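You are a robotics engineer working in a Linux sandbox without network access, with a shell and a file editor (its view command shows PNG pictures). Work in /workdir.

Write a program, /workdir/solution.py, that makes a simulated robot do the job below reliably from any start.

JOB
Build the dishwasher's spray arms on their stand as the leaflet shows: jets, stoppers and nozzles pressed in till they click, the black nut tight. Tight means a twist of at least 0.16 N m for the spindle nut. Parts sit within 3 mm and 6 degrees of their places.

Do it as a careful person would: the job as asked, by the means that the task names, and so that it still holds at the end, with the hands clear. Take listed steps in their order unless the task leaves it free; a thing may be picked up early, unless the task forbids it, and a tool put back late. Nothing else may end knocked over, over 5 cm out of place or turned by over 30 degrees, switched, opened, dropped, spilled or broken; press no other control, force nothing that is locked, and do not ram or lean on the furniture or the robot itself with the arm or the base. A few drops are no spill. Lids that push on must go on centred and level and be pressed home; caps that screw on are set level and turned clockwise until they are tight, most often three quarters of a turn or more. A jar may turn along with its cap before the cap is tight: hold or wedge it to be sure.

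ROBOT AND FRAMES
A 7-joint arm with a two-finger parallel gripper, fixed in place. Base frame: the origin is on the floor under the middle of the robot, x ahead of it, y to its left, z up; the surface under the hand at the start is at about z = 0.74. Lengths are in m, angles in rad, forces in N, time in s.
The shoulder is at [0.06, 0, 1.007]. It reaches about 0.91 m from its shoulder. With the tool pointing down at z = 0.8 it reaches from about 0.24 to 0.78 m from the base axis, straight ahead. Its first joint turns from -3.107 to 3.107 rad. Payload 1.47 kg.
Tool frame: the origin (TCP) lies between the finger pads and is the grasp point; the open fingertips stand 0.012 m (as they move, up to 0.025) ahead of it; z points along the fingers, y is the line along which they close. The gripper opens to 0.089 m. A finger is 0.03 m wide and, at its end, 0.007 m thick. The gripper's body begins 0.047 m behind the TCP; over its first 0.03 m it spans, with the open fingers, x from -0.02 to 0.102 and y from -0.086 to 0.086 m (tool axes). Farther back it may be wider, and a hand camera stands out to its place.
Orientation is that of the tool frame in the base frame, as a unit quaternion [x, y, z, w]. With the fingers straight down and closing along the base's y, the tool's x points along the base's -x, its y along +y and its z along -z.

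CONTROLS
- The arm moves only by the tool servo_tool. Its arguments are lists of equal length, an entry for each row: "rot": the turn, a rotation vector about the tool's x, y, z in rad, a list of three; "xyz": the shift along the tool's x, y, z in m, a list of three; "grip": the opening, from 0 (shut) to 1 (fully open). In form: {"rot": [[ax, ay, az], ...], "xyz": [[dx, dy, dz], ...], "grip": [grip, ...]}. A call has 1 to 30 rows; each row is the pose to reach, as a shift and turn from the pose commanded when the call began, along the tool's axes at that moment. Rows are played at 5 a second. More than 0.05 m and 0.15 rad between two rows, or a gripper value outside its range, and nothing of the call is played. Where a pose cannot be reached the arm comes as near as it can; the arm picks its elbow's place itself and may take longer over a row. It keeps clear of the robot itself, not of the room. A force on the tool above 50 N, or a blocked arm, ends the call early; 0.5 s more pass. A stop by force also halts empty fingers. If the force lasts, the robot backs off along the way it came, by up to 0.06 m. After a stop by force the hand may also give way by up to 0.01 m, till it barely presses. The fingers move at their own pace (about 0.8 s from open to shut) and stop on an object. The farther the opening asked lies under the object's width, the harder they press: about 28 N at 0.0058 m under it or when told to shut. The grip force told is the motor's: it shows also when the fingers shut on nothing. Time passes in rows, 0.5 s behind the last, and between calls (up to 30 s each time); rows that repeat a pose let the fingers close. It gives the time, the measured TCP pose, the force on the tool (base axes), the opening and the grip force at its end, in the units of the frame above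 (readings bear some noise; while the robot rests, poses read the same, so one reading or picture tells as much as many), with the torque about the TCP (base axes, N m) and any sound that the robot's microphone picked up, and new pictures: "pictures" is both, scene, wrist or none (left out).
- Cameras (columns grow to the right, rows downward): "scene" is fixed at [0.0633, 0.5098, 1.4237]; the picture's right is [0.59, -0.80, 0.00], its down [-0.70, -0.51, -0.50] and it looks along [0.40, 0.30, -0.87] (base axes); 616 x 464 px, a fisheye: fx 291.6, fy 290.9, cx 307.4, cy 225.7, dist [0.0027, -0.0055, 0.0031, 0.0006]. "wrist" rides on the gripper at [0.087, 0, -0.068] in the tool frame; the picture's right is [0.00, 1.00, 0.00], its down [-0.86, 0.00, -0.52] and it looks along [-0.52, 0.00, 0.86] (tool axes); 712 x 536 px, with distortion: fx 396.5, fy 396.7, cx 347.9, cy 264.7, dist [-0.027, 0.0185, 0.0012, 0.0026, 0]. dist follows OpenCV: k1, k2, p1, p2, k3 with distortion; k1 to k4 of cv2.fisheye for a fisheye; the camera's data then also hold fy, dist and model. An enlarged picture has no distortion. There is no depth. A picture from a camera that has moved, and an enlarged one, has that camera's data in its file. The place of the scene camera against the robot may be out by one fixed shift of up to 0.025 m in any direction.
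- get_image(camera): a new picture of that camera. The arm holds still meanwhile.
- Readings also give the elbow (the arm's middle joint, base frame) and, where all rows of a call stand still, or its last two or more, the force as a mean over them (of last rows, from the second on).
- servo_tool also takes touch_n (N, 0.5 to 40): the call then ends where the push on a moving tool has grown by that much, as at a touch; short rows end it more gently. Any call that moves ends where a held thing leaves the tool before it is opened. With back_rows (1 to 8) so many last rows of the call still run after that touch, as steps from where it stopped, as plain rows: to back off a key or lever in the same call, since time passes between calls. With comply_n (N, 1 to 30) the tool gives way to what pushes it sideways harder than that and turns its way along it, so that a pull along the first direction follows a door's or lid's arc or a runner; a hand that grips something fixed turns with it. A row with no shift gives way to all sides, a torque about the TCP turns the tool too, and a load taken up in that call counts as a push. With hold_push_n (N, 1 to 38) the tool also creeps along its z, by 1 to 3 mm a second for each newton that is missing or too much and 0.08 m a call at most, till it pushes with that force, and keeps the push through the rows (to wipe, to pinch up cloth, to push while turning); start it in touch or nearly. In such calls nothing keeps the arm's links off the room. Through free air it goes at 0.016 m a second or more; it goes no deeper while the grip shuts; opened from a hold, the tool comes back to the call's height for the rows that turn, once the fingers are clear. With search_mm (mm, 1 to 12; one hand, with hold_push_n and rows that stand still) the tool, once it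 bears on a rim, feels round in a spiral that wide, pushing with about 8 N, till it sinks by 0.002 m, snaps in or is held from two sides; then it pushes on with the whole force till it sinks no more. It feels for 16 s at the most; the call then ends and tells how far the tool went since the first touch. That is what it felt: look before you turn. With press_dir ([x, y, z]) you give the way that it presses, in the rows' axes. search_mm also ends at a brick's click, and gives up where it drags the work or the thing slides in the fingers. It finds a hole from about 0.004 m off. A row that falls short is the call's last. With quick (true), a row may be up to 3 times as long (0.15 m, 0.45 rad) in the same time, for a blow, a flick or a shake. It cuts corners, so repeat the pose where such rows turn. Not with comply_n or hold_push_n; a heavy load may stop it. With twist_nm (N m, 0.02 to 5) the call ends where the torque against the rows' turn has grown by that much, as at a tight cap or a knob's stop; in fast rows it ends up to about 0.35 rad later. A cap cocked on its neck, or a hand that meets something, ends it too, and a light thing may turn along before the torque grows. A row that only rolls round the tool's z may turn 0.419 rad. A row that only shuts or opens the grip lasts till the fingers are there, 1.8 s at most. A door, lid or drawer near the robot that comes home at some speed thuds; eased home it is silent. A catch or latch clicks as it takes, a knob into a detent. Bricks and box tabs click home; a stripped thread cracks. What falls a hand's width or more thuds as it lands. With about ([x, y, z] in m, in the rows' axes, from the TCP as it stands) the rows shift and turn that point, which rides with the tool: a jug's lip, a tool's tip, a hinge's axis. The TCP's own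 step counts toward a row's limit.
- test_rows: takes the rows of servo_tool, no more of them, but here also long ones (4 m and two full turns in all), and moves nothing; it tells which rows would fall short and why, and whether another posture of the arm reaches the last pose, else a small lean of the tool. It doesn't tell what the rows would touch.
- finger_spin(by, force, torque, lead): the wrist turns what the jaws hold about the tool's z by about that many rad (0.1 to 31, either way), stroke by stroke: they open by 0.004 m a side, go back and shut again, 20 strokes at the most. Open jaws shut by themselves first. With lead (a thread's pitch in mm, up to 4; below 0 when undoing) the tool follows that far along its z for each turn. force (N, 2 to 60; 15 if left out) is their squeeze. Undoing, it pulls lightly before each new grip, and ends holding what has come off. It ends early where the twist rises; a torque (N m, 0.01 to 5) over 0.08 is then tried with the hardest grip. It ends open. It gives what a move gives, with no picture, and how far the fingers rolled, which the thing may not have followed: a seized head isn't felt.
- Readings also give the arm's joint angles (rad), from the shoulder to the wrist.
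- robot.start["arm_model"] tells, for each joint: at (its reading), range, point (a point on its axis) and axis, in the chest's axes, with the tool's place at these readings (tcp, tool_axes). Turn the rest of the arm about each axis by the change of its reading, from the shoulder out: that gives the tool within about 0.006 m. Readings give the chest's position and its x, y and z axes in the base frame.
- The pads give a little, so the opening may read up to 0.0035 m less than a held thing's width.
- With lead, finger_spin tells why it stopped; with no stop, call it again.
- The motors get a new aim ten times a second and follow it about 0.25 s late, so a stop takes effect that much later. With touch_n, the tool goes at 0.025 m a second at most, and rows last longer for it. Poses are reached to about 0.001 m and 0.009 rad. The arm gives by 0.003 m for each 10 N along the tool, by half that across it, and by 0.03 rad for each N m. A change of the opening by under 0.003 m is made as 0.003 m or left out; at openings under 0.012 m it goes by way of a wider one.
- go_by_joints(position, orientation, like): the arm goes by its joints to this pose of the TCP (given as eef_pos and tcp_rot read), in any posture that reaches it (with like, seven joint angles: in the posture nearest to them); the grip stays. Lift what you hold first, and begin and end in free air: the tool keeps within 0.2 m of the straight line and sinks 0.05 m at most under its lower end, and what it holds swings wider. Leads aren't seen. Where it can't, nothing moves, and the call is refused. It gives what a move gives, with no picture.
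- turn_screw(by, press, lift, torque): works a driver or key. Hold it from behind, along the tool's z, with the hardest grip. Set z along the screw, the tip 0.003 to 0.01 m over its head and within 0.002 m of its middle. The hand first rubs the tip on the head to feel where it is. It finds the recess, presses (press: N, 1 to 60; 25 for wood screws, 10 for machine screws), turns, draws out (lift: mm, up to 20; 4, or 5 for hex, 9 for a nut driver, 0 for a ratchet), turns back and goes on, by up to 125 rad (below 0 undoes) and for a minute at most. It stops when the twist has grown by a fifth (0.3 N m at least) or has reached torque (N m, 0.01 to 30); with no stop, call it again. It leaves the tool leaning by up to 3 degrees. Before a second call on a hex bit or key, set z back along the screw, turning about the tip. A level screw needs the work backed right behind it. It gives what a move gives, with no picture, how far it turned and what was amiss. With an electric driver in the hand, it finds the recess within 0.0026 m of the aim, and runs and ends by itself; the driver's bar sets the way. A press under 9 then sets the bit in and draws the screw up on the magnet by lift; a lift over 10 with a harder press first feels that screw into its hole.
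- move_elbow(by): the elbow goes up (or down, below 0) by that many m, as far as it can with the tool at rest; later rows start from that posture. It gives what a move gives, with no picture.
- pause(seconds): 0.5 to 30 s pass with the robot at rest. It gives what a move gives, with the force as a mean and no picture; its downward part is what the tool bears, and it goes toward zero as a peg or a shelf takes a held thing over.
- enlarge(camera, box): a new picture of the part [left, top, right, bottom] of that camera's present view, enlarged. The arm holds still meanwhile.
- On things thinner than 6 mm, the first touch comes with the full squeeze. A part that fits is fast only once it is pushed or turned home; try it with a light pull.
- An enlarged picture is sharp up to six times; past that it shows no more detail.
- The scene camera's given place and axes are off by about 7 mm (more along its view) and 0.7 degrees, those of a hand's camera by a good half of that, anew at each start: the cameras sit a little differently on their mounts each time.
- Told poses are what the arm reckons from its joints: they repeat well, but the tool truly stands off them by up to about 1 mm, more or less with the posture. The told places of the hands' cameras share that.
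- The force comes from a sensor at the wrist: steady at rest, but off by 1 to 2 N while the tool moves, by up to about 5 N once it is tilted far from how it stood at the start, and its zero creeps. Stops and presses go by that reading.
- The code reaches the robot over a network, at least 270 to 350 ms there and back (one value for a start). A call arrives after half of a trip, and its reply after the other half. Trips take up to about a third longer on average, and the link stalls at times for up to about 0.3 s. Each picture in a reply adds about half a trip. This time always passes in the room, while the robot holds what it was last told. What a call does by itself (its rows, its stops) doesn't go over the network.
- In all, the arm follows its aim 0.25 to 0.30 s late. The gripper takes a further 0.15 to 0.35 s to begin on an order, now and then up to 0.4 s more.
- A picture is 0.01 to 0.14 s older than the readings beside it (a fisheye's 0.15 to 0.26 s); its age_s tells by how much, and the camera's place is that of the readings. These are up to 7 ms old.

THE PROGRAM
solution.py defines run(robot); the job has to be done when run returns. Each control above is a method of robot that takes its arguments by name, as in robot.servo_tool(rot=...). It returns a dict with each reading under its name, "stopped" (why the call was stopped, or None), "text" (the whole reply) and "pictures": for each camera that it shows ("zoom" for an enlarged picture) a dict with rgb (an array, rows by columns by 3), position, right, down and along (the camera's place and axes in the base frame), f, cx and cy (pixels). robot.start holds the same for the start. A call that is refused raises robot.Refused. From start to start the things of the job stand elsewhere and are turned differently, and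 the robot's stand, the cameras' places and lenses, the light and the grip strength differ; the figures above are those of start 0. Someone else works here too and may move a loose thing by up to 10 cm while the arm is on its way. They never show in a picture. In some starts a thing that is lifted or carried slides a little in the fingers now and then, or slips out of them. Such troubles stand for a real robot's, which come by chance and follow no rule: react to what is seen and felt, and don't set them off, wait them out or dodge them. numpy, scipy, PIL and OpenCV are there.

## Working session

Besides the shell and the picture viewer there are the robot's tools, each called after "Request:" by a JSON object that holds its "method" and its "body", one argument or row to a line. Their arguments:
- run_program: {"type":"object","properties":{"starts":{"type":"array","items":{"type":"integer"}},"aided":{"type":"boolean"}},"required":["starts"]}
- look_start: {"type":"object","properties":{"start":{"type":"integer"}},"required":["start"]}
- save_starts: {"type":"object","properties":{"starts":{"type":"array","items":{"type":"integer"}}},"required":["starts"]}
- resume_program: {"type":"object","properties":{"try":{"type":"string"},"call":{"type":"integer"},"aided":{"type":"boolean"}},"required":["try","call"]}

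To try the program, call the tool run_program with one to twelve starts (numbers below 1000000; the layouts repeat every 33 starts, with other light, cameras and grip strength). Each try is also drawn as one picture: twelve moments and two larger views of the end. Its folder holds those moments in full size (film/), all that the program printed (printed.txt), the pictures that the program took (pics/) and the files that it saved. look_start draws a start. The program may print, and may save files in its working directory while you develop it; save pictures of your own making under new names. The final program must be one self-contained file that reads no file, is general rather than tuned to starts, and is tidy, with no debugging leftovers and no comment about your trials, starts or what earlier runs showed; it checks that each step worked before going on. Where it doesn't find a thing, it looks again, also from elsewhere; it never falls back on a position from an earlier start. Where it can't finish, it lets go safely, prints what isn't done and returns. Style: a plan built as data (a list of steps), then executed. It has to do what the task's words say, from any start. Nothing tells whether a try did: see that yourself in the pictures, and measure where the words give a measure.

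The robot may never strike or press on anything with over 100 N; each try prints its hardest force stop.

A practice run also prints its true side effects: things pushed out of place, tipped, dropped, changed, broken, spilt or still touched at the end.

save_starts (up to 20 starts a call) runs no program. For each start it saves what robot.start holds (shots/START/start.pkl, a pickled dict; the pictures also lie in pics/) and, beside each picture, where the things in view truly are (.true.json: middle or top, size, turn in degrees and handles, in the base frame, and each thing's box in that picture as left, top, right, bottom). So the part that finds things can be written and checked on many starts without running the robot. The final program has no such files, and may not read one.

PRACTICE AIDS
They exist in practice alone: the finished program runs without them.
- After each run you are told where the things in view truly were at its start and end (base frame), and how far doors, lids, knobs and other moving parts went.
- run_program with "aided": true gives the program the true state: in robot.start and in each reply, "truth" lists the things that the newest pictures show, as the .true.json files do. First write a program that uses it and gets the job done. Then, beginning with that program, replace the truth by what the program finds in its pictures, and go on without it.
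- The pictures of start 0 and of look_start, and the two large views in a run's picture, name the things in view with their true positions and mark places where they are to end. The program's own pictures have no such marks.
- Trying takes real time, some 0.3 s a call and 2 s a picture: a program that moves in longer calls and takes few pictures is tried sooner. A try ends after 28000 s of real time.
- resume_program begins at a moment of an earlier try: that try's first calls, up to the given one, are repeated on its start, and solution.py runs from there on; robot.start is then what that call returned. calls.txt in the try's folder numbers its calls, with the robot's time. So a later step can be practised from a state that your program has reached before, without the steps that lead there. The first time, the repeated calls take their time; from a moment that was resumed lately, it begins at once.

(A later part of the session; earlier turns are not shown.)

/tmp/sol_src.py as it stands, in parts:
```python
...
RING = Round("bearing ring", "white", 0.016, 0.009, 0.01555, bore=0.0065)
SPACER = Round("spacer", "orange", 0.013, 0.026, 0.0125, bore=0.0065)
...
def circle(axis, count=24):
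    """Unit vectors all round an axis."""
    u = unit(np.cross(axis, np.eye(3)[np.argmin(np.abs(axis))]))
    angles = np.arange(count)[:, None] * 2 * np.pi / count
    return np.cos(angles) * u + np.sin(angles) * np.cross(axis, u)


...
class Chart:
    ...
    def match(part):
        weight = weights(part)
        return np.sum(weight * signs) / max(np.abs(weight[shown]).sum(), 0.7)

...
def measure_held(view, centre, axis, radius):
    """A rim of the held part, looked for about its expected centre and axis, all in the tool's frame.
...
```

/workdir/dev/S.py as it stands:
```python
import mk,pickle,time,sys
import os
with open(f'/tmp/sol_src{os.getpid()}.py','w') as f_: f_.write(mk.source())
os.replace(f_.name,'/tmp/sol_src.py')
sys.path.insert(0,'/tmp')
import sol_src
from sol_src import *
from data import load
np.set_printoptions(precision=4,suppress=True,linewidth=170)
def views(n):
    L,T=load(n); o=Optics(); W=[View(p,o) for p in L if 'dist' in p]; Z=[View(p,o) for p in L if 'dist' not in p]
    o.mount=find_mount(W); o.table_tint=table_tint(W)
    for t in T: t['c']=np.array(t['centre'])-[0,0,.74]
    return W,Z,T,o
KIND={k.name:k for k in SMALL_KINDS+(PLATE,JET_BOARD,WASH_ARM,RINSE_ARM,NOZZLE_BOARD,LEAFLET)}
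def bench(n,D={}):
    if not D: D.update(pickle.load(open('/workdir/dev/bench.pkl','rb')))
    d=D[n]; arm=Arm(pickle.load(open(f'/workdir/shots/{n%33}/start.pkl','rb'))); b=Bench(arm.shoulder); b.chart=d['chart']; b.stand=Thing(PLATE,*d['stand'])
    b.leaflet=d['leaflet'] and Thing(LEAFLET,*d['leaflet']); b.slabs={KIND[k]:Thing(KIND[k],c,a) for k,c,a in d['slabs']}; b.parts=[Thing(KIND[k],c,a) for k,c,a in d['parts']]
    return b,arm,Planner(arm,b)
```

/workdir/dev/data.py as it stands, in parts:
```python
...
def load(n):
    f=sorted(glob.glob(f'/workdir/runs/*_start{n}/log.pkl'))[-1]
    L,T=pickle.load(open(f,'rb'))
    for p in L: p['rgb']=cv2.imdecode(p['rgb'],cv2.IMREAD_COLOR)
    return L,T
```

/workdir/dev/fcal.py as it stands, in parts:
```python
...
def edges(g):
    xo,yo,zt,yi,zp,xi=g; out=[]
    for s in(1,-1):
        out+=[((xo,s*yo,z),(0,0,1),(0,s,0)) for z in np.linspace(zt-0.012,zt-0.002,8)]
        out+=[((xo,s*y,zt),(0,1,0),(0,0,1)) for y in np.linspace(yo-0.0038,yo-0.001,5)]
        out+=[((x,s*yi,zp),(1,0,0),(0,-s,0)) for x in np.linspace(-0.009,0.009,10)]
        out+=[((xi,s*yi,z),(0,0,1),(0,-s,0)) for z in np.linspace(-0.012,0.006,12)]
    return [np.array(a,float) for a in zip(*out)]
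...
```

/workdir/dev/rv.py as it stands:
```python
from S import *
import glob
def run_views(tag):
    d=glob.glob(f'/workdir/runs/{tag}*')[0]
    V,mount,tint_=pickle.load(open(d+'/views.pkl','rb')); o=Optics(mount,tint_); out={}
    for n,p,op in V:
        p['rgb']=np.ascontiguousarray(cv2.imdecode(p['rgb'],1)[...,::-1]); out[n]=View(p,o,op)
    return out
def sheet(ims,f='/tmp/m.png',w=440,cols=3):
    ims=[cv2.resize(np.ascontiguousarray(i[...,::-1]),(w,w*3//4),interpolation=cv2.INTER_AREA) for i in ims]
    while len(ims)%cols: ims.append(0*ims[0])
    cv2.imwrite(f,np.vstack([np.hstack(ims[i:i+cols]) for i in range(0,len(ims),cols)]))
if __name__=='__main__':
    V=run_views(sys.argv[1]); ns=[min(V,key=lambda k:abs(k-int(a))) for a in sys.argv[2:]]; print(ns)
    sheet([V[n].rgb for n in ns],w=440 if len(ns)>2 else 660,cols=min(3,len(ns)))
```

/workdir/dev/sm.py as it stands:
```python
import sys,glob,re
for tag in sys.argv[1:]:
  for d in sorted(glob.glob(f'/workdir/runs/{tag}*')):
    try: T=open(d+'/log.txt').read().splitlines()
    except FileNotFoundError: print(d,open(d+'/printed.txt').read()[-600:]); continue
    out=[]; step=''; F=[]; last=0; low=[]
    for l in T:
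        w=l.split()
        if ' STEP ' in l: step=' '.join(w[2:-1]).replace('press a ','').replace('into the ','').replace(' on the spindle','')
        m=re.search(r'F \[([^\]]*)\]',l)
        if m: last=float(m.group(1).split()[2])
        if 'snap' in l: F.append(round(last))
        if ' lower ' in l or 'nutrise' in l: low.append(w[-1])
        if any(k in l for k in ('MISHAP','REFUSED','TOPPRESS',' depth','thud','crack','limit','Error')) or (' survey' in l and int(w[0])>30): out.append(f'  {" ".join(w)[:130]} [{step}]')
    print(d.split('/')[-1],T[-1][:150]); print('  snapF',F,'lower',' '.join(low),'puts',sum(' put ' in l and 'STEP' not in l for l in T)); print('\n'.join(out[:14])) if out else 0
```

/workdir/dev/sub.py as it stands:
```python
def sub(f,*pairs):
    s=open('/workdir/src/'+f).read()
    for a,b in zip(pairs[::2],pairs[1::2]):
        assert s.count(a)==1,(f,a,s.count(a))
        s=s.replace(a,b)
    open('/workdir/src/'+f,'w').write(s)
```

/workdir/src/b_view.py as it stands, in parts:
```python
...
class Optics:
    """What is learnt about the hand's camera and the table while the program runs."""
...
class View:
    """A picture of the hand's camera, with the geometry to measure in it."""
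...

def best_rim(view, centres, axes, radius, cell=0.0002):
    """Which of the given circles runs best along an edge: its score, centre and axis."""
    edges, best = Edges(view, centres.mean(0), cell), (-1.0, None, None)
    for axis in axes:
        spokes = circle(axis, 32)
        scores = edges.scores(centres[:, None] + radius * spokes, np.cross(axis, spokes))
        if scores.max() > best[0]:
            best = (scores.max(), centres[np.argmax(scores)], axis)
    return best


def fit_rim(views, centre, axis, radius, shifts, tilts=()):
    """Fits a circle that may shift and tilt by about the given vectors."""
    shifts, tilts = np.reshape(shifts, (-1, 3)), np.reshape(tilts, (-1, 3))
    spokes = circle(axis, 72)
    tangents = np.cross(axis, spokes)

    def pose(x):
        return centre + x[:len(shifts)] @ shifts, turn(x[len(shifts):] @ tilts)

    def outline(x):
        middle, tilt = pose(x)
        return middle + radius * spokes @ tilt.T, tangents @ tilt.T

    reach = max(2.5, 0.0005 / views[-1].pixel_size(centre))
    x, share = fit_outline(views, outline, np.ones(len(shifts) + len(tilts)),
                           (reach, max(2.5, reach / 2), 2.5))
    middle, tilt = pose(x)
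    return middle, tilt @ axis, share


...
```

```bash
cd /workdir/dev; python3 sm.py 036 | grep -v ' survey ' | cut -c1-170; awk '$1>=478 && $1<=512' ../runs/036_start29/log.txt | cut -c1-130 | head -5;  grep -n 'STEP press a stopper' ../runs/036_start29/log.txt
```

```text
036_start0 745 END 1452s cpu 37 {'go_by_joints': 277, 'get_image': 60, 'enlarge': 101, 'servo_tool': 843, 'finger_spin': 136}
  snapF [13, 14, 15, 15, 15, 13, 20, 19, 11, 12, 9, 11] lower -1.2 -0.0 -0.8 -0.2 0.2 -0.1 7.7 0.1 puts 6
  33 MISHAP the jet isn't where it was [clear the stand]
  392 depth 7.6 [stopper wash arm at -0.170 m]
  413 TOPPRESS [stopper wash arm at -0.170 m]
  460 depth 7.5 [stopper wash arm at +0.170 m]
  481 TOPPRESS [stopper wash arm at +0.170 m]
036_start10 954 END 1794s cpu 89 {'go_by_joints': 451, 'get_image': 123, 'enlarge': 112, 'servo_tool': 893, 'finger_spin': 126}
  snapF [12, 12, 14, 15, 13, 13, 21, 18, 12, 11, 11] lower -1.6 -0.2 -0.8 -0.5 0.7 0.1 7.9 0.8 puts 10
  0 REFUSED go_by_joints it found no way there; nothing moved [-1.51 -0.89 0.82 1.84 0.65 1.92 2.48] [-0.74 -0.73 0.41 2.12 0.32 1.3 [find the stand and the parts]
  401 depth 8.0 [stopper wash arm at -0.170 m]
  421 TOPPRESS [stopper wash arm at -0.170 m]
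  431 MISHAP the fingers met something beside the stopper [stopper wash arm at +0.170 m]
  453 MISHAP the fingers met something beside the stopper [stopper wash arm at +0.170 m]
  758 MISHAP stopped in row 1: the held thing left the tool; the commanded pose is now the measured one [nozzle rinse arm at -0.122 m]
  784 MISHAP the fingers find no room at the nozzle [nozzle rinse arm at -0.122 m]
  870 MISHAP the fingers missed the nozzle [nozzle rinse arm at +0.122 m]
  890 MISHAP the nozzle isn't where it was [nozzle rinse arm at +0.122 m]
036_start13 718 END 1414s cpu 29 {'go_by_joints': 305, 'get_image': 53, 'enlarge': 101, 'servo_tool': 791, 'finger_spin': 137}
  snapF [16, 15, 16, 12, 12, 12, 20, 17, 10, 12, 11, 11] lower -2.5 0.1 -0.9 0.1 0.6 0.6 8.5 1.1 puts 5
  361 depth 6.7 [stopper wash arm at -0.170 m]
  381 TOPPRESS [stopper wash arm at -0.170 m]
  430 depth 7.2 [stopper wash arm at +0.170 m]
  449 TOPPRESS [stopper wash arm at +0.170 m]
036_start18 702 END 1399s cpu 32 {'go_by_joints': 300, 'get_image': 52, 'enlarge': 101, 'servo_tool': 782, 'finger_spin': 135}
  snapF [12, 12, 14, 12, 12, 11, 20, 18, 12, 12, 11, 11] lower -2.1 0.1 -0.7 0.1 0.2 0.3 7.8 0.5 puts 5
  343 depth 7.5 [stopper wash arm at -0.170 m]
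  363 TOPPRESS [stopper wash arm at -0.170 m]
036_start2 735 END 1500s cpu 34 {'go_by_joints': 327, 'get_image': 52, 'enlarge': 99, 'servo_tool': 839, 'finger_spin': 144}
  snapF [14, 13, 12, 13, 14, 11, 22, 18, 7, 11, 10, 12] lower -1.5 0.1 0.6 -0.0 0.2 -0.0 8.2 0.7 puts 7
  290 REFUSED go_by_joints it found no way there; nothing moved [ 1.82 0.24 0.02 2.14 -1.13 1.4 1.35] [ 2. 0.09 0. 2.45 -1.45 1.48 2 [jet wash arm at -0.130 m]
  371 REFUSED go_by_joints it found no way there; nothing moved [ 1.75 0.23 0.02 2.22 -0.74 1.26 1.31] [ 2.03 0.4 -0. 2.38 -1.55 1.4 [stopper wash arm at -0.170 m]
  372 REFUSED go_by_joints it found no way there; nothing moved [ 1.87 0.19 0.04 2.31 -1.12 1.4 1.95] [ 2.03 0.4 -0. 2.38 -1.55 1.43 [stopper wash arm at -0.170 m]
  373 REFUSED go_by_joints it found no way there; nothing moved [ 1.87 0.08 0.05 2.3 -1.1 1.46 1.83] [ 2.03 0.4 -0. 2.38 -1.55 1.43  [stopper wash arm at -0.170 m]
  373 REFUSED go_by_joints it found no way there; nothing moved [ 1.87 0.08 0.05 2.3 -1.1 1.46 1.83] [ 2.03 0.24 0. 2.42 -1.53 1.43  [stopper wash arm at -0.170 m]
  373 REFUSED go_by_joints it found no way there; nothing moved [ 1.87 0.08 0.05 2.3 -1.1 1.46 1.83] [ 2.01 0.34 -0. 2.49 -1.66 1.39 [stopper wash arm at -0.170 m]
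  374 REFUSED go_by_joints it found no way there; nothing moved [ 1.89 0.07 0.08 2.41 -1.36 1.46 2.21] [ 2.01 0.34 -0. 2.49 -1.66 1. [stopper wash arm at -0.170 m]
  375 REFUSED go_by_joints it found no way there; nothing moved [ 1.88 -0.04 0.1 2.39 -1.34 1.48 2.08] [ 2.01 0.34 -0. 2.49 -1.66 1. [stopper wash arm at -0.170 m]
  375 REFUSED go_by_joints it found no way there; nothing moved [ 1.88 -0.04 0.1 2.39 -1.34 1.48 2.08] [ 2.01 0.17 -0. 2.54 -1.64 1. [stopper wash arm at -0.170 m]
  375 REFUSED go_by_joints it found no way there; nothing moved [ 1.88 -0.04 0.1 2.39 -1.34 1.48 2.08] [ 2.03 0.47 -0. 2.27 -1.44 1. [stopper wash arm at -0.170 m]
  375 REFUSED go_by_joints it found no way there; nothing moved [ 1.88 -0.04 0.1 2.39 -1.34 1.48 2.08] [ 1.96 0.09 0.05 2.33 -1.37 1 [stopper wash arm at -0.170 m]
  376 REFUSED go_by_joints it found no way there; nothing moved [ 1.87 -0.14 0.11 2.36 -1.32 1.5 1.95] [ 2.03 0.47 -0. 2.27 -1.44 1. [stopper wash arm at -0.170 m]
  376 REFUSED go_by_joints it found no way there; nothing moved [ 1.87 -0.14 0.11 2.36 -1.32 1.5 1.95] [ 2.04 0.32 -0. 2.3 -1.43 1.4 [stopper wash arm at -0.170 m]
  394 depth 7.3 [stopper wash arm at -0.170 m]
036_start25 977 END 1780s cpu 53 {'go_by_joints': 375, 'get_image': 77, 'enlarge': 111, 'servo_tool': 1061, 'finger_spin': 103}
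  snapF [12, 15, 13, 13, 13, 15, 22, 19, 10, 13, 13, 12] lower -2.0 -0.7 -1.1 -0.6 5.0 4.7 4.6 5.0 -0.4 -0.5 7.2 -0.2 puts 11
  167 depth 1.3 [jet wash arm at +0.050 m]
  436 depth 8.4 [stopper wash arm at -0.170 m]
  460 TOPPRESS [stopper wash arm at -0.170 m]
  471 REFUSED go_by_joints it found no way there; nothing moved [ 0.56 1.1 0.05 0.76 -0.04 1.29 -0.41] [ 0.98 0.43 -0.22 1.38 1.25 0 [stopper wash arm at +0.170 m]
  471 REFUSED go_by_joints it found no way there; nothing moved [ 0.56 1.1 0.05 0.76 -0.04 1.29 -0.41] [0.32 0.47 0. 0.78 0.48 1.2 0 [stopper wash arm at +0.170 m]
  509 depth 8.3 [stopper wash arm at +0.170 m]
  529 TOPPRESS [stopper wash arm at +0.170 m]
  593 MISHAP the bearing ring doesn't go down the spindle [put the bearing ring]
  645 MISHAP the bearing ring doesn't go down the spindle [put the bearing ring]
  700 MISHAP the bearing ring doesn't go down the spindle [put the bearing ring]
  746 MISHAP the bearing ring doesn't go down the spindle [put the bearing ring]
036_start29 573 END 1040s cpu 45 {'go_by_joints': 272, 'get_image': 71, 'enlarge': 68, 'servo_tool': 584}
  snapF [13, 11, 11, 14, 13, 14, 22] lower -1.9 -0.8 puts 5
  219 go_by_joints thud the held thing left the tool; the commanded pose is now the measured o [jet wash arm at +0.090 m]
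  219 MISHAP the part slipped out of the fingers [jet wash arm at +0.090 m]
  420 depth 8.7 [stopper wash arm at -0.170 m]
  443 MISHAP the stopper doesn't click in [stopper wash arm at -0.170 m]
  472 MISHAP the stopper doesn't click in [stopper wash arm at -0.170 m]
  501 MISHAP the stopper doesn't click in [stopper wash arm at -0.170 m]
  531 MISHAP the stopper doesn't click in [stopper wash arm at -0.170 m]
  561 MISHAP the stopper doesn't click in [stopper wash arm at -0.170 m]
036_start7 682 END 1422s cpu 37 {'go_by_joints': 307, 'get_image': 60, 'enlarge': 95, 'servo_tool': 781, 'finger_spin': 147}
  snapF [12, 13, 14, 13, 13, 15, 17, 19, 12, 11, 10, 12] lower -2.2 -0.5 0.5 -0.4 0.4 0.0 8.0 0.4 puts 4
  221 MISHAP the jet isn't where it was [jet wash arm at +0.090 m]
484  survey ['jet board', 'rinse arm', 'nozzle board'] True 0 {'jet': 0, 'stopper': 1, 'nozzle': 4, 'spacer': 1, 'bearing ring': 1
486     mv [367.9 324.  110.3] d [0.4 0.4 0.5] F [-0.1 -0.1 -0.2] T [ 0.08 -0.07 -0.01] o 0.0 
487     mv [368.  323.9 110.3] d [0.5 0.3 0.5] F [-0.6 -0.3 -0.2] T [ 0.11 -0.16 -0.01] o 0.0 
488     mv [367.6 323.8  99.8] d [ 0.1  0.2 -0. ] F [ 0.6 -0.1  0.6] T [ 0.11 -0.08  0.01] o 0.0 
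489     mv [367.6 324.   97.9] d [-0.   0.5  0.1] F [0.4 0.1 0.3] T [ 0.1 -0.1  0. ] o 0.0 
189:388 STEP press a stopper into the wash arm at -0.170 m 711s
```

```bash
cd /workdir/dev; awk '$1>=402 && $1<=444' ../runs/036_start29/log.txt | cut -c1-125; echo; awk '$1>=372 && $1<=414' ../runs/036_start0/log.txt | cut -c1-125 | grep -v ' rim'
```

```text
407   rim 6.6 [367.5 323.6  57. ] [1.3 0.9 0. ]
409   rim 6.6 [368.9 324.4  57. ] [-0.5  0.6  0. ]
409   held 6.6 [-1.9  0.  20.1] [ 0.7  0.1 -1.9] [ 0.001 -0.002  0.007]
411     mv [350.3 326.4  89. ] d [ 0.  -0.8 -0.2] F [-0.1 -0.4  0.2] T [-0.05  0.07  0.07] o 16.5 
412     mv [351.  327.3  80.4] d [0.7 0.1 0.2] F [-0.1  0.2 -0.3] T [-0.04  0.06  0.08] o 16.5 
413     mv [350.9 327.4  78.5] d [0.6 0.2 0.3] F [-0.2  0.3 -0.3] T [-0.03  0.05  0.06] o 16.5 
414     mv [350.7 327.3  77.4] d [0.5 0.  1.2] F [-0.7  0.2  2.9] T [-0.05  0.02  0.03] o 16.5 
415     mv [350.6 327.4  77.2] d [0.5 0.1 3. ] F [-0.4 -0.1  7.1] T [-0.08 -0.06  0.03] o 16.5 
416     mv [350.5 327.5  77. ] d [0.4 0.2 4.8] F [-1.3 -1.4 12.3] T [-0.1  -0.11  0.05] o 16.5 
417     mv [350.5 327.5  76.9] d [0.6 0.4 6.7] F [-2.4 -1.1 17.1] T [-0.13 -0.18  0.04] o 16.5 
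418     mv [350.5 327.7  76.6] d [1.  0.8 8.4] F [-3.6 -2.1 22.2] T [-0.15 -0.26  0.02] o 16.5 
419    servo_tool snap 
419     mv [349.9 326.9  76. ] d [1.5 0.6 2.1] F [1.2 1.2 4.2] T [-0.07 -0.11  0.07] o 16.5 
420   held 6.6 [-1.6  0.1 18.6] [ 0.4 -0.  -0.4] [ 0.001 -0.002  0.008]
420   depth 8.7
421     mv [350.4 327.4  76.2] d [-0.1  0.2  0.1] F [-1.   0.9  0.1] T [-0.06 -0.04  0.04] o 16.5 
428     mv [367.7 324.  109.3] d [ 0.2  0.4 -0.5] F [ 0.1 -0.2 -0.2] T [ 0.04 -0.12 -0.02] o 0.0 
429     mv [367.5 323.6 109.6] d [-0.   0.  -0.2] F [ 0.1 -0.3  0.1] T [ 0.05 -0.12 -0.02] o 0.0 
430     mv [367.7 323.5  99.1] d [ 0.2 -0.1 -0.7] F [-0.2 -0.2  0.1] T [ 0.08 -0.14 -0.01] o 0.0 
431     mv [367.7 323.7  97.3] d [ 0.2  0.2 -0.5] F [ 0.  -0.3  0.1] T [ 0.09 -0.12  0.  ] o 0.0 
432     mv [368.  323.8  96.8] d [0.5 0.3 1. ] F [-0.1 -0.7  2.6] T [ 0.06 -0.08  0.  ] o 0.0 
433     mv [368.1 323.8  96.8] d [0.6 0.4 3. ] F [-2.1 -0.8  5.5] T [ 0.08 -0.12 -0.02] o 0.0 
434     mv [368.1 323.8  96.7] d [0.9 0.5 4.9] F [-1.3 -1.5  8.8] T [ 0.06 -0.07 -0.01] o 0.0 
435     mv [368.2 323.9  96.7] d [1.2 0.9 6.9] F [-2.6 -2.4 13. ] T [-0.03 -0.03 -0.01] o 0.0 
436     mv [368.2 324.   96.6] d [1.6 1.3 8.8] F [-2.5 -3.4 15.9] T [-0.03 -0.09 -0.02] o 0.0 
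437     mv [368.4 324.1  96.6] d [ 2.2  1.9 10.8] F [-3.5 -3.6 19.7] T [ 0.02 -0.02 -0.01] o 0.0 
438     mv [368.4 324.2  96.6] d [ 2.7  2.6 12.8] F [-3.5 -3.9 22.9] T [-0.07 -0.08 -0.01] o 0.0 
439     mv [368.4 324.2  96.5] d [ 3.2  3.2 14.7] F [-3.3 -3.7 25.7] T [-0.01 -0.06 -0.01] o 0.0 
440     mv [368.4 324.2  96.5] d [ 3.7  3.7 16.7] F [-4.5 -5.3 29.7] T [-0.03  0.01  0.  ] o 0.0 
441     mv [368.3 324.2  96.4] d [ 4.3  4.5 18.6] F [-4.4 -4.5 32.7] T [-0.07  0.01 -0.01] o 0.0 
443 MISHAP the stopper doesn't click in

372     mv [399.3 453.2  27.6] d [-0.1 -0.1 -0.3] F [-0.3  0.3  0.2] T [-0.01 -0.01 -0.02] o 21.6 
373     mv [399.4 453.1  27.9] d [ 0.  -0.2  0. ] F [-0.3  0.3  0.4] T [-0.01 -0.02 -0.02] o 17.2 
380   held 6.6 [-1.9  0.  20.2] [0.3 0.2 0.1] [-0.     0.017 -0.   ]
382     mv [311.4 427.8  89.8] d [-0.2 -0.3  0.3] F [0.1 0.3 0.1] T [-0.05 -0.14  0.14] o 17.2 
383     mv [311.8 427.7  80.7] d [ 0.2 -0.4  0.2] F [ 0.4 -0.5  0.2] T [-0.06 -0.14  0.16] o 17.2 
384     mv [311.8 427.8  78.9] d [ 0.2 -0.2  0.4] F [ 0.3 -0.4  0. ] T [-0.06 -0.14  0.16] o 17.2 
385     mv [312.1 428.   77.8] d [0.4 0.  1.3] F [ 0.  -0.4  2.9] T [-0.07 -0.15  0.14] o 17.2 
386     mv [312.1 428.1  77.6] d [0.4 0.2 3.1] F [-1.2 -2.   8. ] T [-0.11 -0.21  0.11] o 17.2 
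387     mv [312.  428.1  77.4] d [0.5 0.5 4.9] F [-0.7 -2.  11.7] T [-0.1  -0.29  0.11] o 16.8 
388     mv [311.9 428.2  77.2] d [0.5 0.9 6.7] F [-1.6 -3.1 16. ] T [-0.11 -0.35  0.1 ] o 16.8 
389     mv [311.9 428.2  76.9] d [0.7 1.3 8.4] F [-1.6 -2.1 19.3] T [-0.05 -0.44  0.12] o 16.8 
390     mv [311.9 428.1  77.4] d [1.2 1.9 4. ] F [0.8 0.7 8.8] T [-0.02 -0.32  0.19] o 16.8 
391     mv [311.4 427.3  77.5] d [0.5 0.9 2.4] F [0.8 1.2 4.8] T [-0.04 -0.22  0.14] o 16.8 
392   held 6.6 [-1.7  0.2 20.3] [ 0.3 -0.1 -0.2] [0.001 0.005 0.006]
392   depth 7.6
393     mv [311.4 427.3  77.7] d [-0.3 -0.7  0.1] F [0.2 0.3 1.1] T [-0.06 -0.16  0.12] o 16.8 
400     mv [332.2 431.9 109.7] d [-0.3  0.3 -0.1] F [-0.6 -0.3 -0.8] T [ 0.03 -0.07 -0.01] o 0.0 
401     mv [332.2 431.8 110. ] d [-0.3  0.2  0.2] F [-0.3 -0.3 -0.5] T [ 0.03 -0.04  0.  ] o 0.0 
402     mv [332.4 432.1 100. ] d [-0.1  0.5  0.2] F [0.2 0.1 0.1] T [ 0.02  0.   -0.01] o 0.0 
403     mv [332.3 431.9  98.3] d [-0.2  0.2  0.5] F [-0.2  0.   0.3] T [ 0.03 -0.06 -0.01] o 0.0 
404     mv [332.5 432.2  97.9] d [0.  0.5 2.1] F [-0.4 -0.7  2.9] T [ 0.01 -0.02 -0.01] o 0.0 
405     mv [332.7 432.3  97.8] d [0.3 0.7 4. ] F [-0.8 -0.6  6.3] T [0.01 0.01 0.  ] o 0.0 
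406     mv [332.8 432.7  97.5] d [0.5 1.2 5.7] F [-1.5 -3.1 10.3] T [-0.06  0.03 -0.01] o 0.0 
407     mv [332.9 432.7  97.4] d [0.8 1.7 7.6] F [-1.6 -2.7 12.9] T [-0.03  0.03  0.  ] o 0.0 
408     mv [333.1 432.7  97.4] d [1.3 2.1 9.6] F [-2.  -3.2 14.7] T [-0.07  0.06  0.  ] o 0.0 
409     mv [333.1 432.8  97.3] d [ 1.6  2.7 11.5] F [-1.5 -3.2 17.3] T [-0.07  0.05  0.  ] o 0.0 
410     mv [333.2 432.7  97.2] d [ 1.9  3.1 13.4] F [-1.7 -2.4 20. ] T [-0.06  0.05  0.  ] o 0.0 
411    servo_tool snap 
411     mv [333.  432.6  96.4] d [ 2.   3.3 14.6] F [-1.9 -4.4 22.6] T [-0.12  0.08 -0.01] o 0.0 
413   TOPPRESS
413 STEP press a stopper into the wash arm at +0.170 m 730s
```

```bash
cd /workdir/dev; awk '($1>=572 && $1<=602) || ($1>=770 && $1<=792)' ../runs/036_start25/log.txt | cut -c1-125; python3 rv.py 036_start25 576 580 587 770 774 781
```

```text
573   rim 15.6 [727.7 122.    9. ] [ 0.3 -0.3  0. ]
573   refit bearing ring [727.8 122.1   4.5] [ 0.2 -0.4  0. ] 0.0 [0.98]
576   rim 15.6 [728.  121.9   9. ] [0.2 0.1 0. ]
576   refit bearing ring [728.  121.7   4.5] [0.2 0.3 0. ] 0.0 [0.85]
577  grip bearing ring [728.2 122.    4.5] [0. 0. 1.] ready True lean 0.0 roll 0.0 shift 0.0 op 0.042
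578     mv [728.2 121.9  24.6] d [ 0.  -0.1 -0.8] F [-0.4  0.1 -0.1] T [-0.08  0.05  0.  ] o 42.0 
579     mv [728.2 121.8  25.1] d [ 0.  -0.2 -0.3] F [-0.2 -0.2  0.6] T [-0.06  0.08  0.  ] o 31.6 
585   held 15.6 [ 0.   0.  16.4] [ 7.4  0.4 -1.7] [ 0.241 -0.002  0.029]
587     mv [480.6 342.8 150.2] d [0.1 0.  0.6] F [-0.1  0.1  0.6] T [-0.11  0.1  -0.01] o 31.6 
588     mv [482.7 343.8 139.4] d [0.  0.  0.1] F [3.  1.1 0.2] T [-0.09  0.02 -0.02] o 31.6 touch
589     mv [482.6 344.1 139. ] d [-0.1  0.3  1.7] F [3.7 1.8 1.6] T [-0.08  0.02 -0.02] o 31.6 
591     mv [484.4 344.9 126.5] d [ 0.   0.  -0.1] F [ 1.3  0.6 -0.2] T [-0.09  0.09 -0.01] o 31.6 touch
592     mv [484.5 344.9 125.6] d [0.1 0.  1. ] F [0.5 0.5 0.7] T [-0.09  0.1  -0.02] o 31.6 
592   lower 5.0
593 MISHAP the bearing ring doesn't go down the spindle
599     mv [700.1 120.   26. ] d [0.  0.  0.2] F [ 0.  -0.1  0.7] T [-0.04  0.09  0.  ] o 31.6 touch
602  put bearing ring [699.8 120.    4.5]
771   rim 15.6 [700.3 121.2   9. ] [ 0.4 -0.2  0. ]
771   refit bearing ring [700.4 121.3   4.5] [ 0.3 -0.2  0. ] 0.0 [0.99]
774   rim 15.6 [700.4 120.9   9. ] [0.3 0.1 0. ]
774   refit bearing ring [700.7 121.    4.5] [ 0.  -0.1  0. ] 0.0 [0.84]
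775  grip bearing ring [700.7 120.9   4.5] [0. 0. 1.] ready True lean 0.0 roll 0.0 shift 0.0 op 0.042
776     mv [700.4 120.8  25.7] d [-0.3 -0.1  0.3] F [ 0.   0.2 -0.1] T [-0.07  0.12  0.02] o 42.0 
777     mv [700.4 120.8  25.8] d [-0.3 -0.1  0.4] F [0.  0.3 0.4] T [-0.08  0.13  0.01] o 31.2 
782   held 15.6 [ 0.   0.  16.4] [1.8 0.1 0.8] [ 0.006  0.006 -0.   ]
784     mv [487.3 347.8 154.5] d [-0.3 -0.4  0.3] F [-0.2 -0.2  0. ] T [-0.07  0.11  0.02] o 31.2 
785     mv [488.2 348.3 124.8] d [0.6 0.1 1.6] F [2.6 0.1 2. ] T [-0.07  0.    0.02] o 31.2 
785   lower -0.4
788 STEP put the spindle nut on the spindle 1263s
[576, 576, 585, 770, 774, 782]
```

View /tmp/m.png

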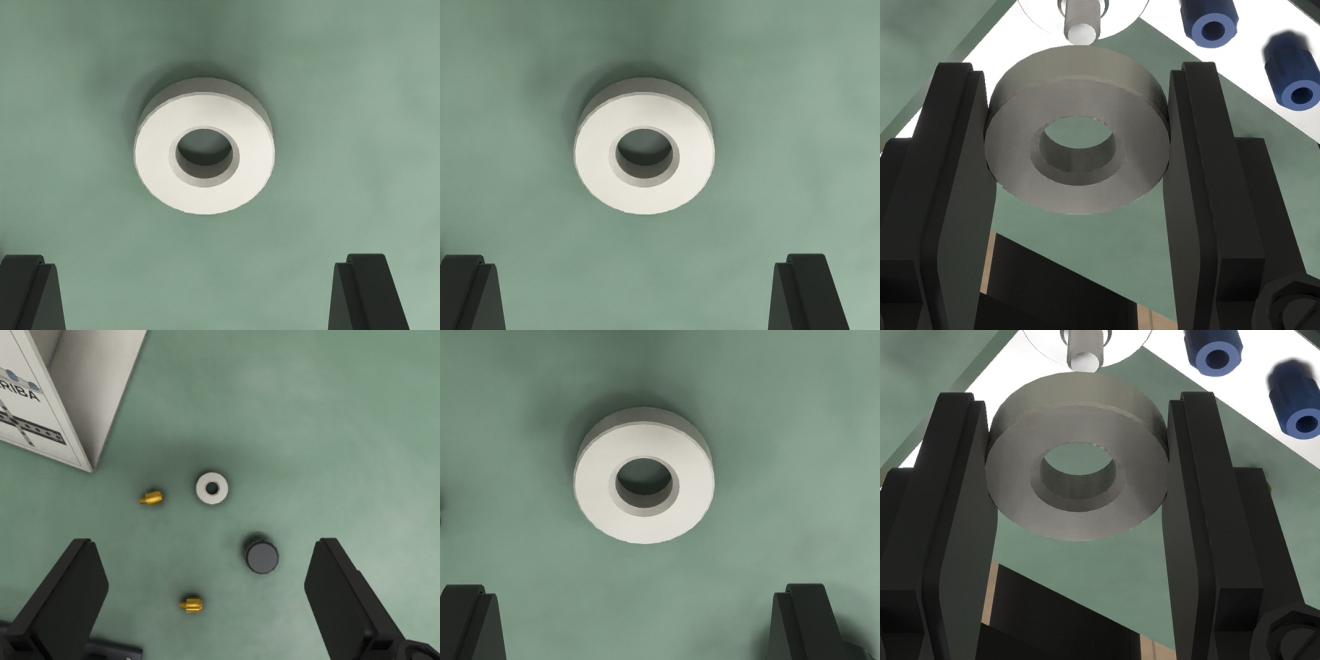

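```bash
cd /workdir/dev; export OMP_NUM_THREADS=1; python3 - <<'E'
from sub import sub
sub('b_view.py','''def best_rim(view, centres, axes, radius, cell=0.0002):
    """Which of the given circles runs best along an edge: its score, centre and axis."""
''','''def rings(axis, radii, count):
    """Points on one or more circles round an axis."""
    return np.multiply.outer(radii, circle(axis, count)).reshape(-1, 3)


def best_rim(view, centres, axes, radii, cell=0.0002):
    """Where circles of these radii run best along edges: the score, their centre and their axis."""
''','''        spokes = circle(axis, 32)
        scores = edges.scores(centres[:, None] + radius * spokes, np.cross(axis, spokes))
''','''        spokes = rings(axis, radii, 32)
        scores = edges.scores(centres[:, None] + spokes, np.cross(axis, spokes))
''','''def fit_rim(views, centre, axis, radius, shifts, tilts=()):
    """Fits a circle that may shift and tilt by about the given vectors."""
''','''def fit_rim(views, centre, axis, radii, shifts, tilts=()):
    """Fits circles that may shift and tilt together by about the given vectors."""
''','''    spokes = circle(axis, 72)
''','''    spokes = rings(axis, radii, 72)
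''','''middle + radius * spokes @ tilt.T''','''middle + spokes @ tilt.T''')
E
cat > t2.py <<'E'
from rv import *
import re
for d in sorted(glob.glob('/workdir/runs/03[56]*')):
    tag=d.split('/')[-1]; V=None
    for l in open(d+'/log.txt'):
        m=re.match(r'(\d+)   held (15.6|12.5) \[(.*?)\] (.*)',l)
        if m:
            V=V or run_views(tag+'/'[:0]) if 0 else V or (lambda: (lambda t: t)(pickle.load(open(d+'/views.pkl','rb'))))()
            n=int(m[1]); p,op=[(p,op) for k,p,op in V[0] if k==n][-1]; p=dict(p,rgb=np.ascontiguousarray(cv2.imdecode(p['rgb'],1)[...,::-1])); v=View(p,Optics(V[1],V[2]),op)
            c=np.array(m[3].split(),float)/1000; r=RING.face if m[2]=='15.6' else SPACER.face; out=[]
            for rr in ([r],[r,.0078],[r,.008]):
                f=measure_held(v,c,np.array([0,0,-1.]),rr); out.append('None' if f is None else '%s %.2f'%(np.round(1000*(f[0]-c),1),f[1][0]))
            print(tag[2:],n,m[2],*out,sep=' | ')
E
python3 t2.py
```

```text
5_start10 | 81 | 15.6 | [ 0.5  0.2 -0.9] -0.01 | [ 0.5  0.2 -1. ] -0.00 | [ 0.5  0.2 -1. ] -0.01
5_start13 | 47 | 15.6 | [ 2.3  0.1 -0.9] -0.00 | [ 2.5  0.2 -1.3] 0.01 | [ 2.6  0.1 -1.3] -0.01
5_start13 | 414 | 12.5 | [ 2.6  0.2 -1.5] -0.00 | [ 2.7  0.2 -1.6] -0.00 | [ 2.7  0.2 -1.6] -0.00
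5_start13 | 454 | 15.6 | [ 1.1  0.1 -1. ] 0.00 | [ 1.2  0.2 -1.1] 0.00 | [ 1.3  0.1 -1.2] -0.00
5_start2 | 75 | 15.6 | [ 1.8  0.  -0.8] 0.00 | [ 2.3  0.1 -1.4] -0.00 | [ 2.  0. -1.] -0.00
5_start25 | 75 | 15.6 | [ 6.9  0.5 -1.9] 0.23 | [ 1.2  0.2 -0.4] 0.01 | [ 1.3  0.2 -0.4] -0.00
5_start25 | 112 | 15.6 | [0.9 0.1 0. ] 0.00 | [ 1.2  0.2 -0.4] 0.01 | [ 1.2  0.2 -0.3] -0.00
6_start0 | 79 | 15.6 | [ 0.8  0.1 -0. ] 0.00 | [ 1.3  0.1 -0.6] -0.00 | [ 1.   0.1 -0.3] 0.00
6_start0 | 512 | 12.5 | [ 1.   0.2 -0.6] 0.00 | [ 1.1  0.2 -0.7] 0.00 | [ 1.2  0.2 -0.7] -0.00
6_start0 | 554 | 15.6 | [ 0.4  0.1 -0. ] 0.00 | [ 0.5  0.1 -0.2] 0.00 | [ 0.5  0.1 -0.1] -0.00
6_start10 | 83 | 15.6 | [ 1.2  0.1 -0.5] -0.00 | [ 1.2  0.2 -0.7] 0.01 | [ 1.3  0.1 -0.7] -0.00
6_start10 | 531 | 12.5 | [ 1.8  0.1 -1.2] -0.01 | [ 2.7 -0.  -2. ] -0.01 | [ 1.9  0.1 -1.2] -0.00
6_start10 | 592 | 15.6 | [-0.1  0.1 -0.8] -0.00 | [ 0.   0.1 -1. ] -0.00 | [ 0.1  0.1 -1.1] -0.00
6_start13 | 59 | 15.6 | [ 2.2  0.1 -0.7] 0.00 | [ 2.4  0.2 -1. ] -0.00 | [ 2.5  0.1 -1.1] -0.00
6_start13 | 463 | 12.5 | [ 1.9  0.2 -1.5] 0.00 | [ 2.3  0.2 -1.8] -0.00 | [ 2.   0.2 -1.6] 0.00
6_start13 | 506 | 15.6 | [ 1.6  0.1 -0.5] -0.00 | [ 1.7  0.1 -0.6] -0.00 | [ 1.8  0.1 -0.8] -0.01
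6_start18 | 44 | 15.6 | [ 2.   0.2 -0.7] 0.00 | [ 2.1  0.2 -0.9] 0.01 | [ 2.1  0.2 -0.9] 0.00
6_start18 | 429 | 12.5 | [ 2.4  0.1 -0.8] 0.00 | [ 2.5  0.2 -1. ] 0.00 | [ 2.4  0.1 -0.8] 0.00
6_start18 | 472 | 15.6 | [ 1.8  0.1 -0.7] 0.00 | [ 1.9  0.2 -0.8] 0.00 | [ 1.9  0.2 -0.9] 0.00
6_start2 | 80 | 15.6 | [ 2.   0.  -0.6] 0.00 | [ 2.8  0.2 -1.5] -0.00 | [ 2.2  0.  -0.8] 0.00
6_start2 | 460 | 12.5 | [ 2.3  0.1 -0.5] 0.00 | [ 2.5  0.1 -0.7] 0.00 | [ 2.4  0.1 -0.6] 0.00
6_start2 | 522 | 15.6 | [ 2.1  0.  -0.8] 0.01 | [ 2.8  0.1 -1.5] 0.00 | [ 2.3  0.1 -1.1] 0.00
6_start25 | 80 | 15.6 | [0.6 0.1 0.2] 0.01 | [ 1.2  0.3 -0.5] 0.00 | [ 0.8  0.2 -0.1] 0.01
6_start25 | 542 | 12.5 | [ 2.3  0.1 -0.5] 0.00 | [ 2.5  0.1 -0.7] 0.00 | [ 2.5  0.1 -0.6] 0.00
6_start25 | 585 | 15.6 | [ 7.3  0.4 -1.6] 0.25 | [1.6 0.1 0. ] 0.01 | [1.6 0.1 0. ] 0.01
6_start25 | 631 | 15.6 | [ 7.4  0.4 -1.5] 0.23 | [1.5 0.1 0.3] 0.02 | [1.5 0.1 0.4] 0.01
6_start25 | 683 | 15.6 | [ 7.1  0.4 -1.4] 0.24 | [1.3 0.2 0.4] 0.01 | [1.3 0.1 0.4] 0.00
6_start25 | 738 | 15.6 | [ 7.   0.4 -1.4] 0.24 | [1.5 0.2 0.1] 0.02 | [1.4 0.2 0.2] 0.01
6_start25 | 782 | 15.6 | [1.8 0.1 0.8] 0.01 | [2.  0.2 0.4] 0.01 | [2.  0.2 0.6] 0.00
6_start29 | 78 | 15.6 | [ 0.7  0.1 -0.5] 0.00 | [ 0.8  0.1 -0.6] 0.01 | [ 0.9  0.1 -0.8] 0.00
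6_start7 | 81 | 15.6 | [ 1.3  0.2 -0.1] 0.00 | [ 1.5  0.3 -0.4] -0.00 | [ 1.5  0.2 -0.3] -0.00
6_start7 | 447 | 12.5 | [ 2.   0.2 -0.9] 0.00 | [ 2.1  0.3 -1.1] 0.00 | [ 2.   0.2 -1. ] -0.00
6_start7 | 493 | 15.6 | [ 1.1  0.2 -0.3] 0.00 | [ 1.1  0.2 -0.5] 0.01 | [ 1.2  0.2 -0.4] 0.00
```

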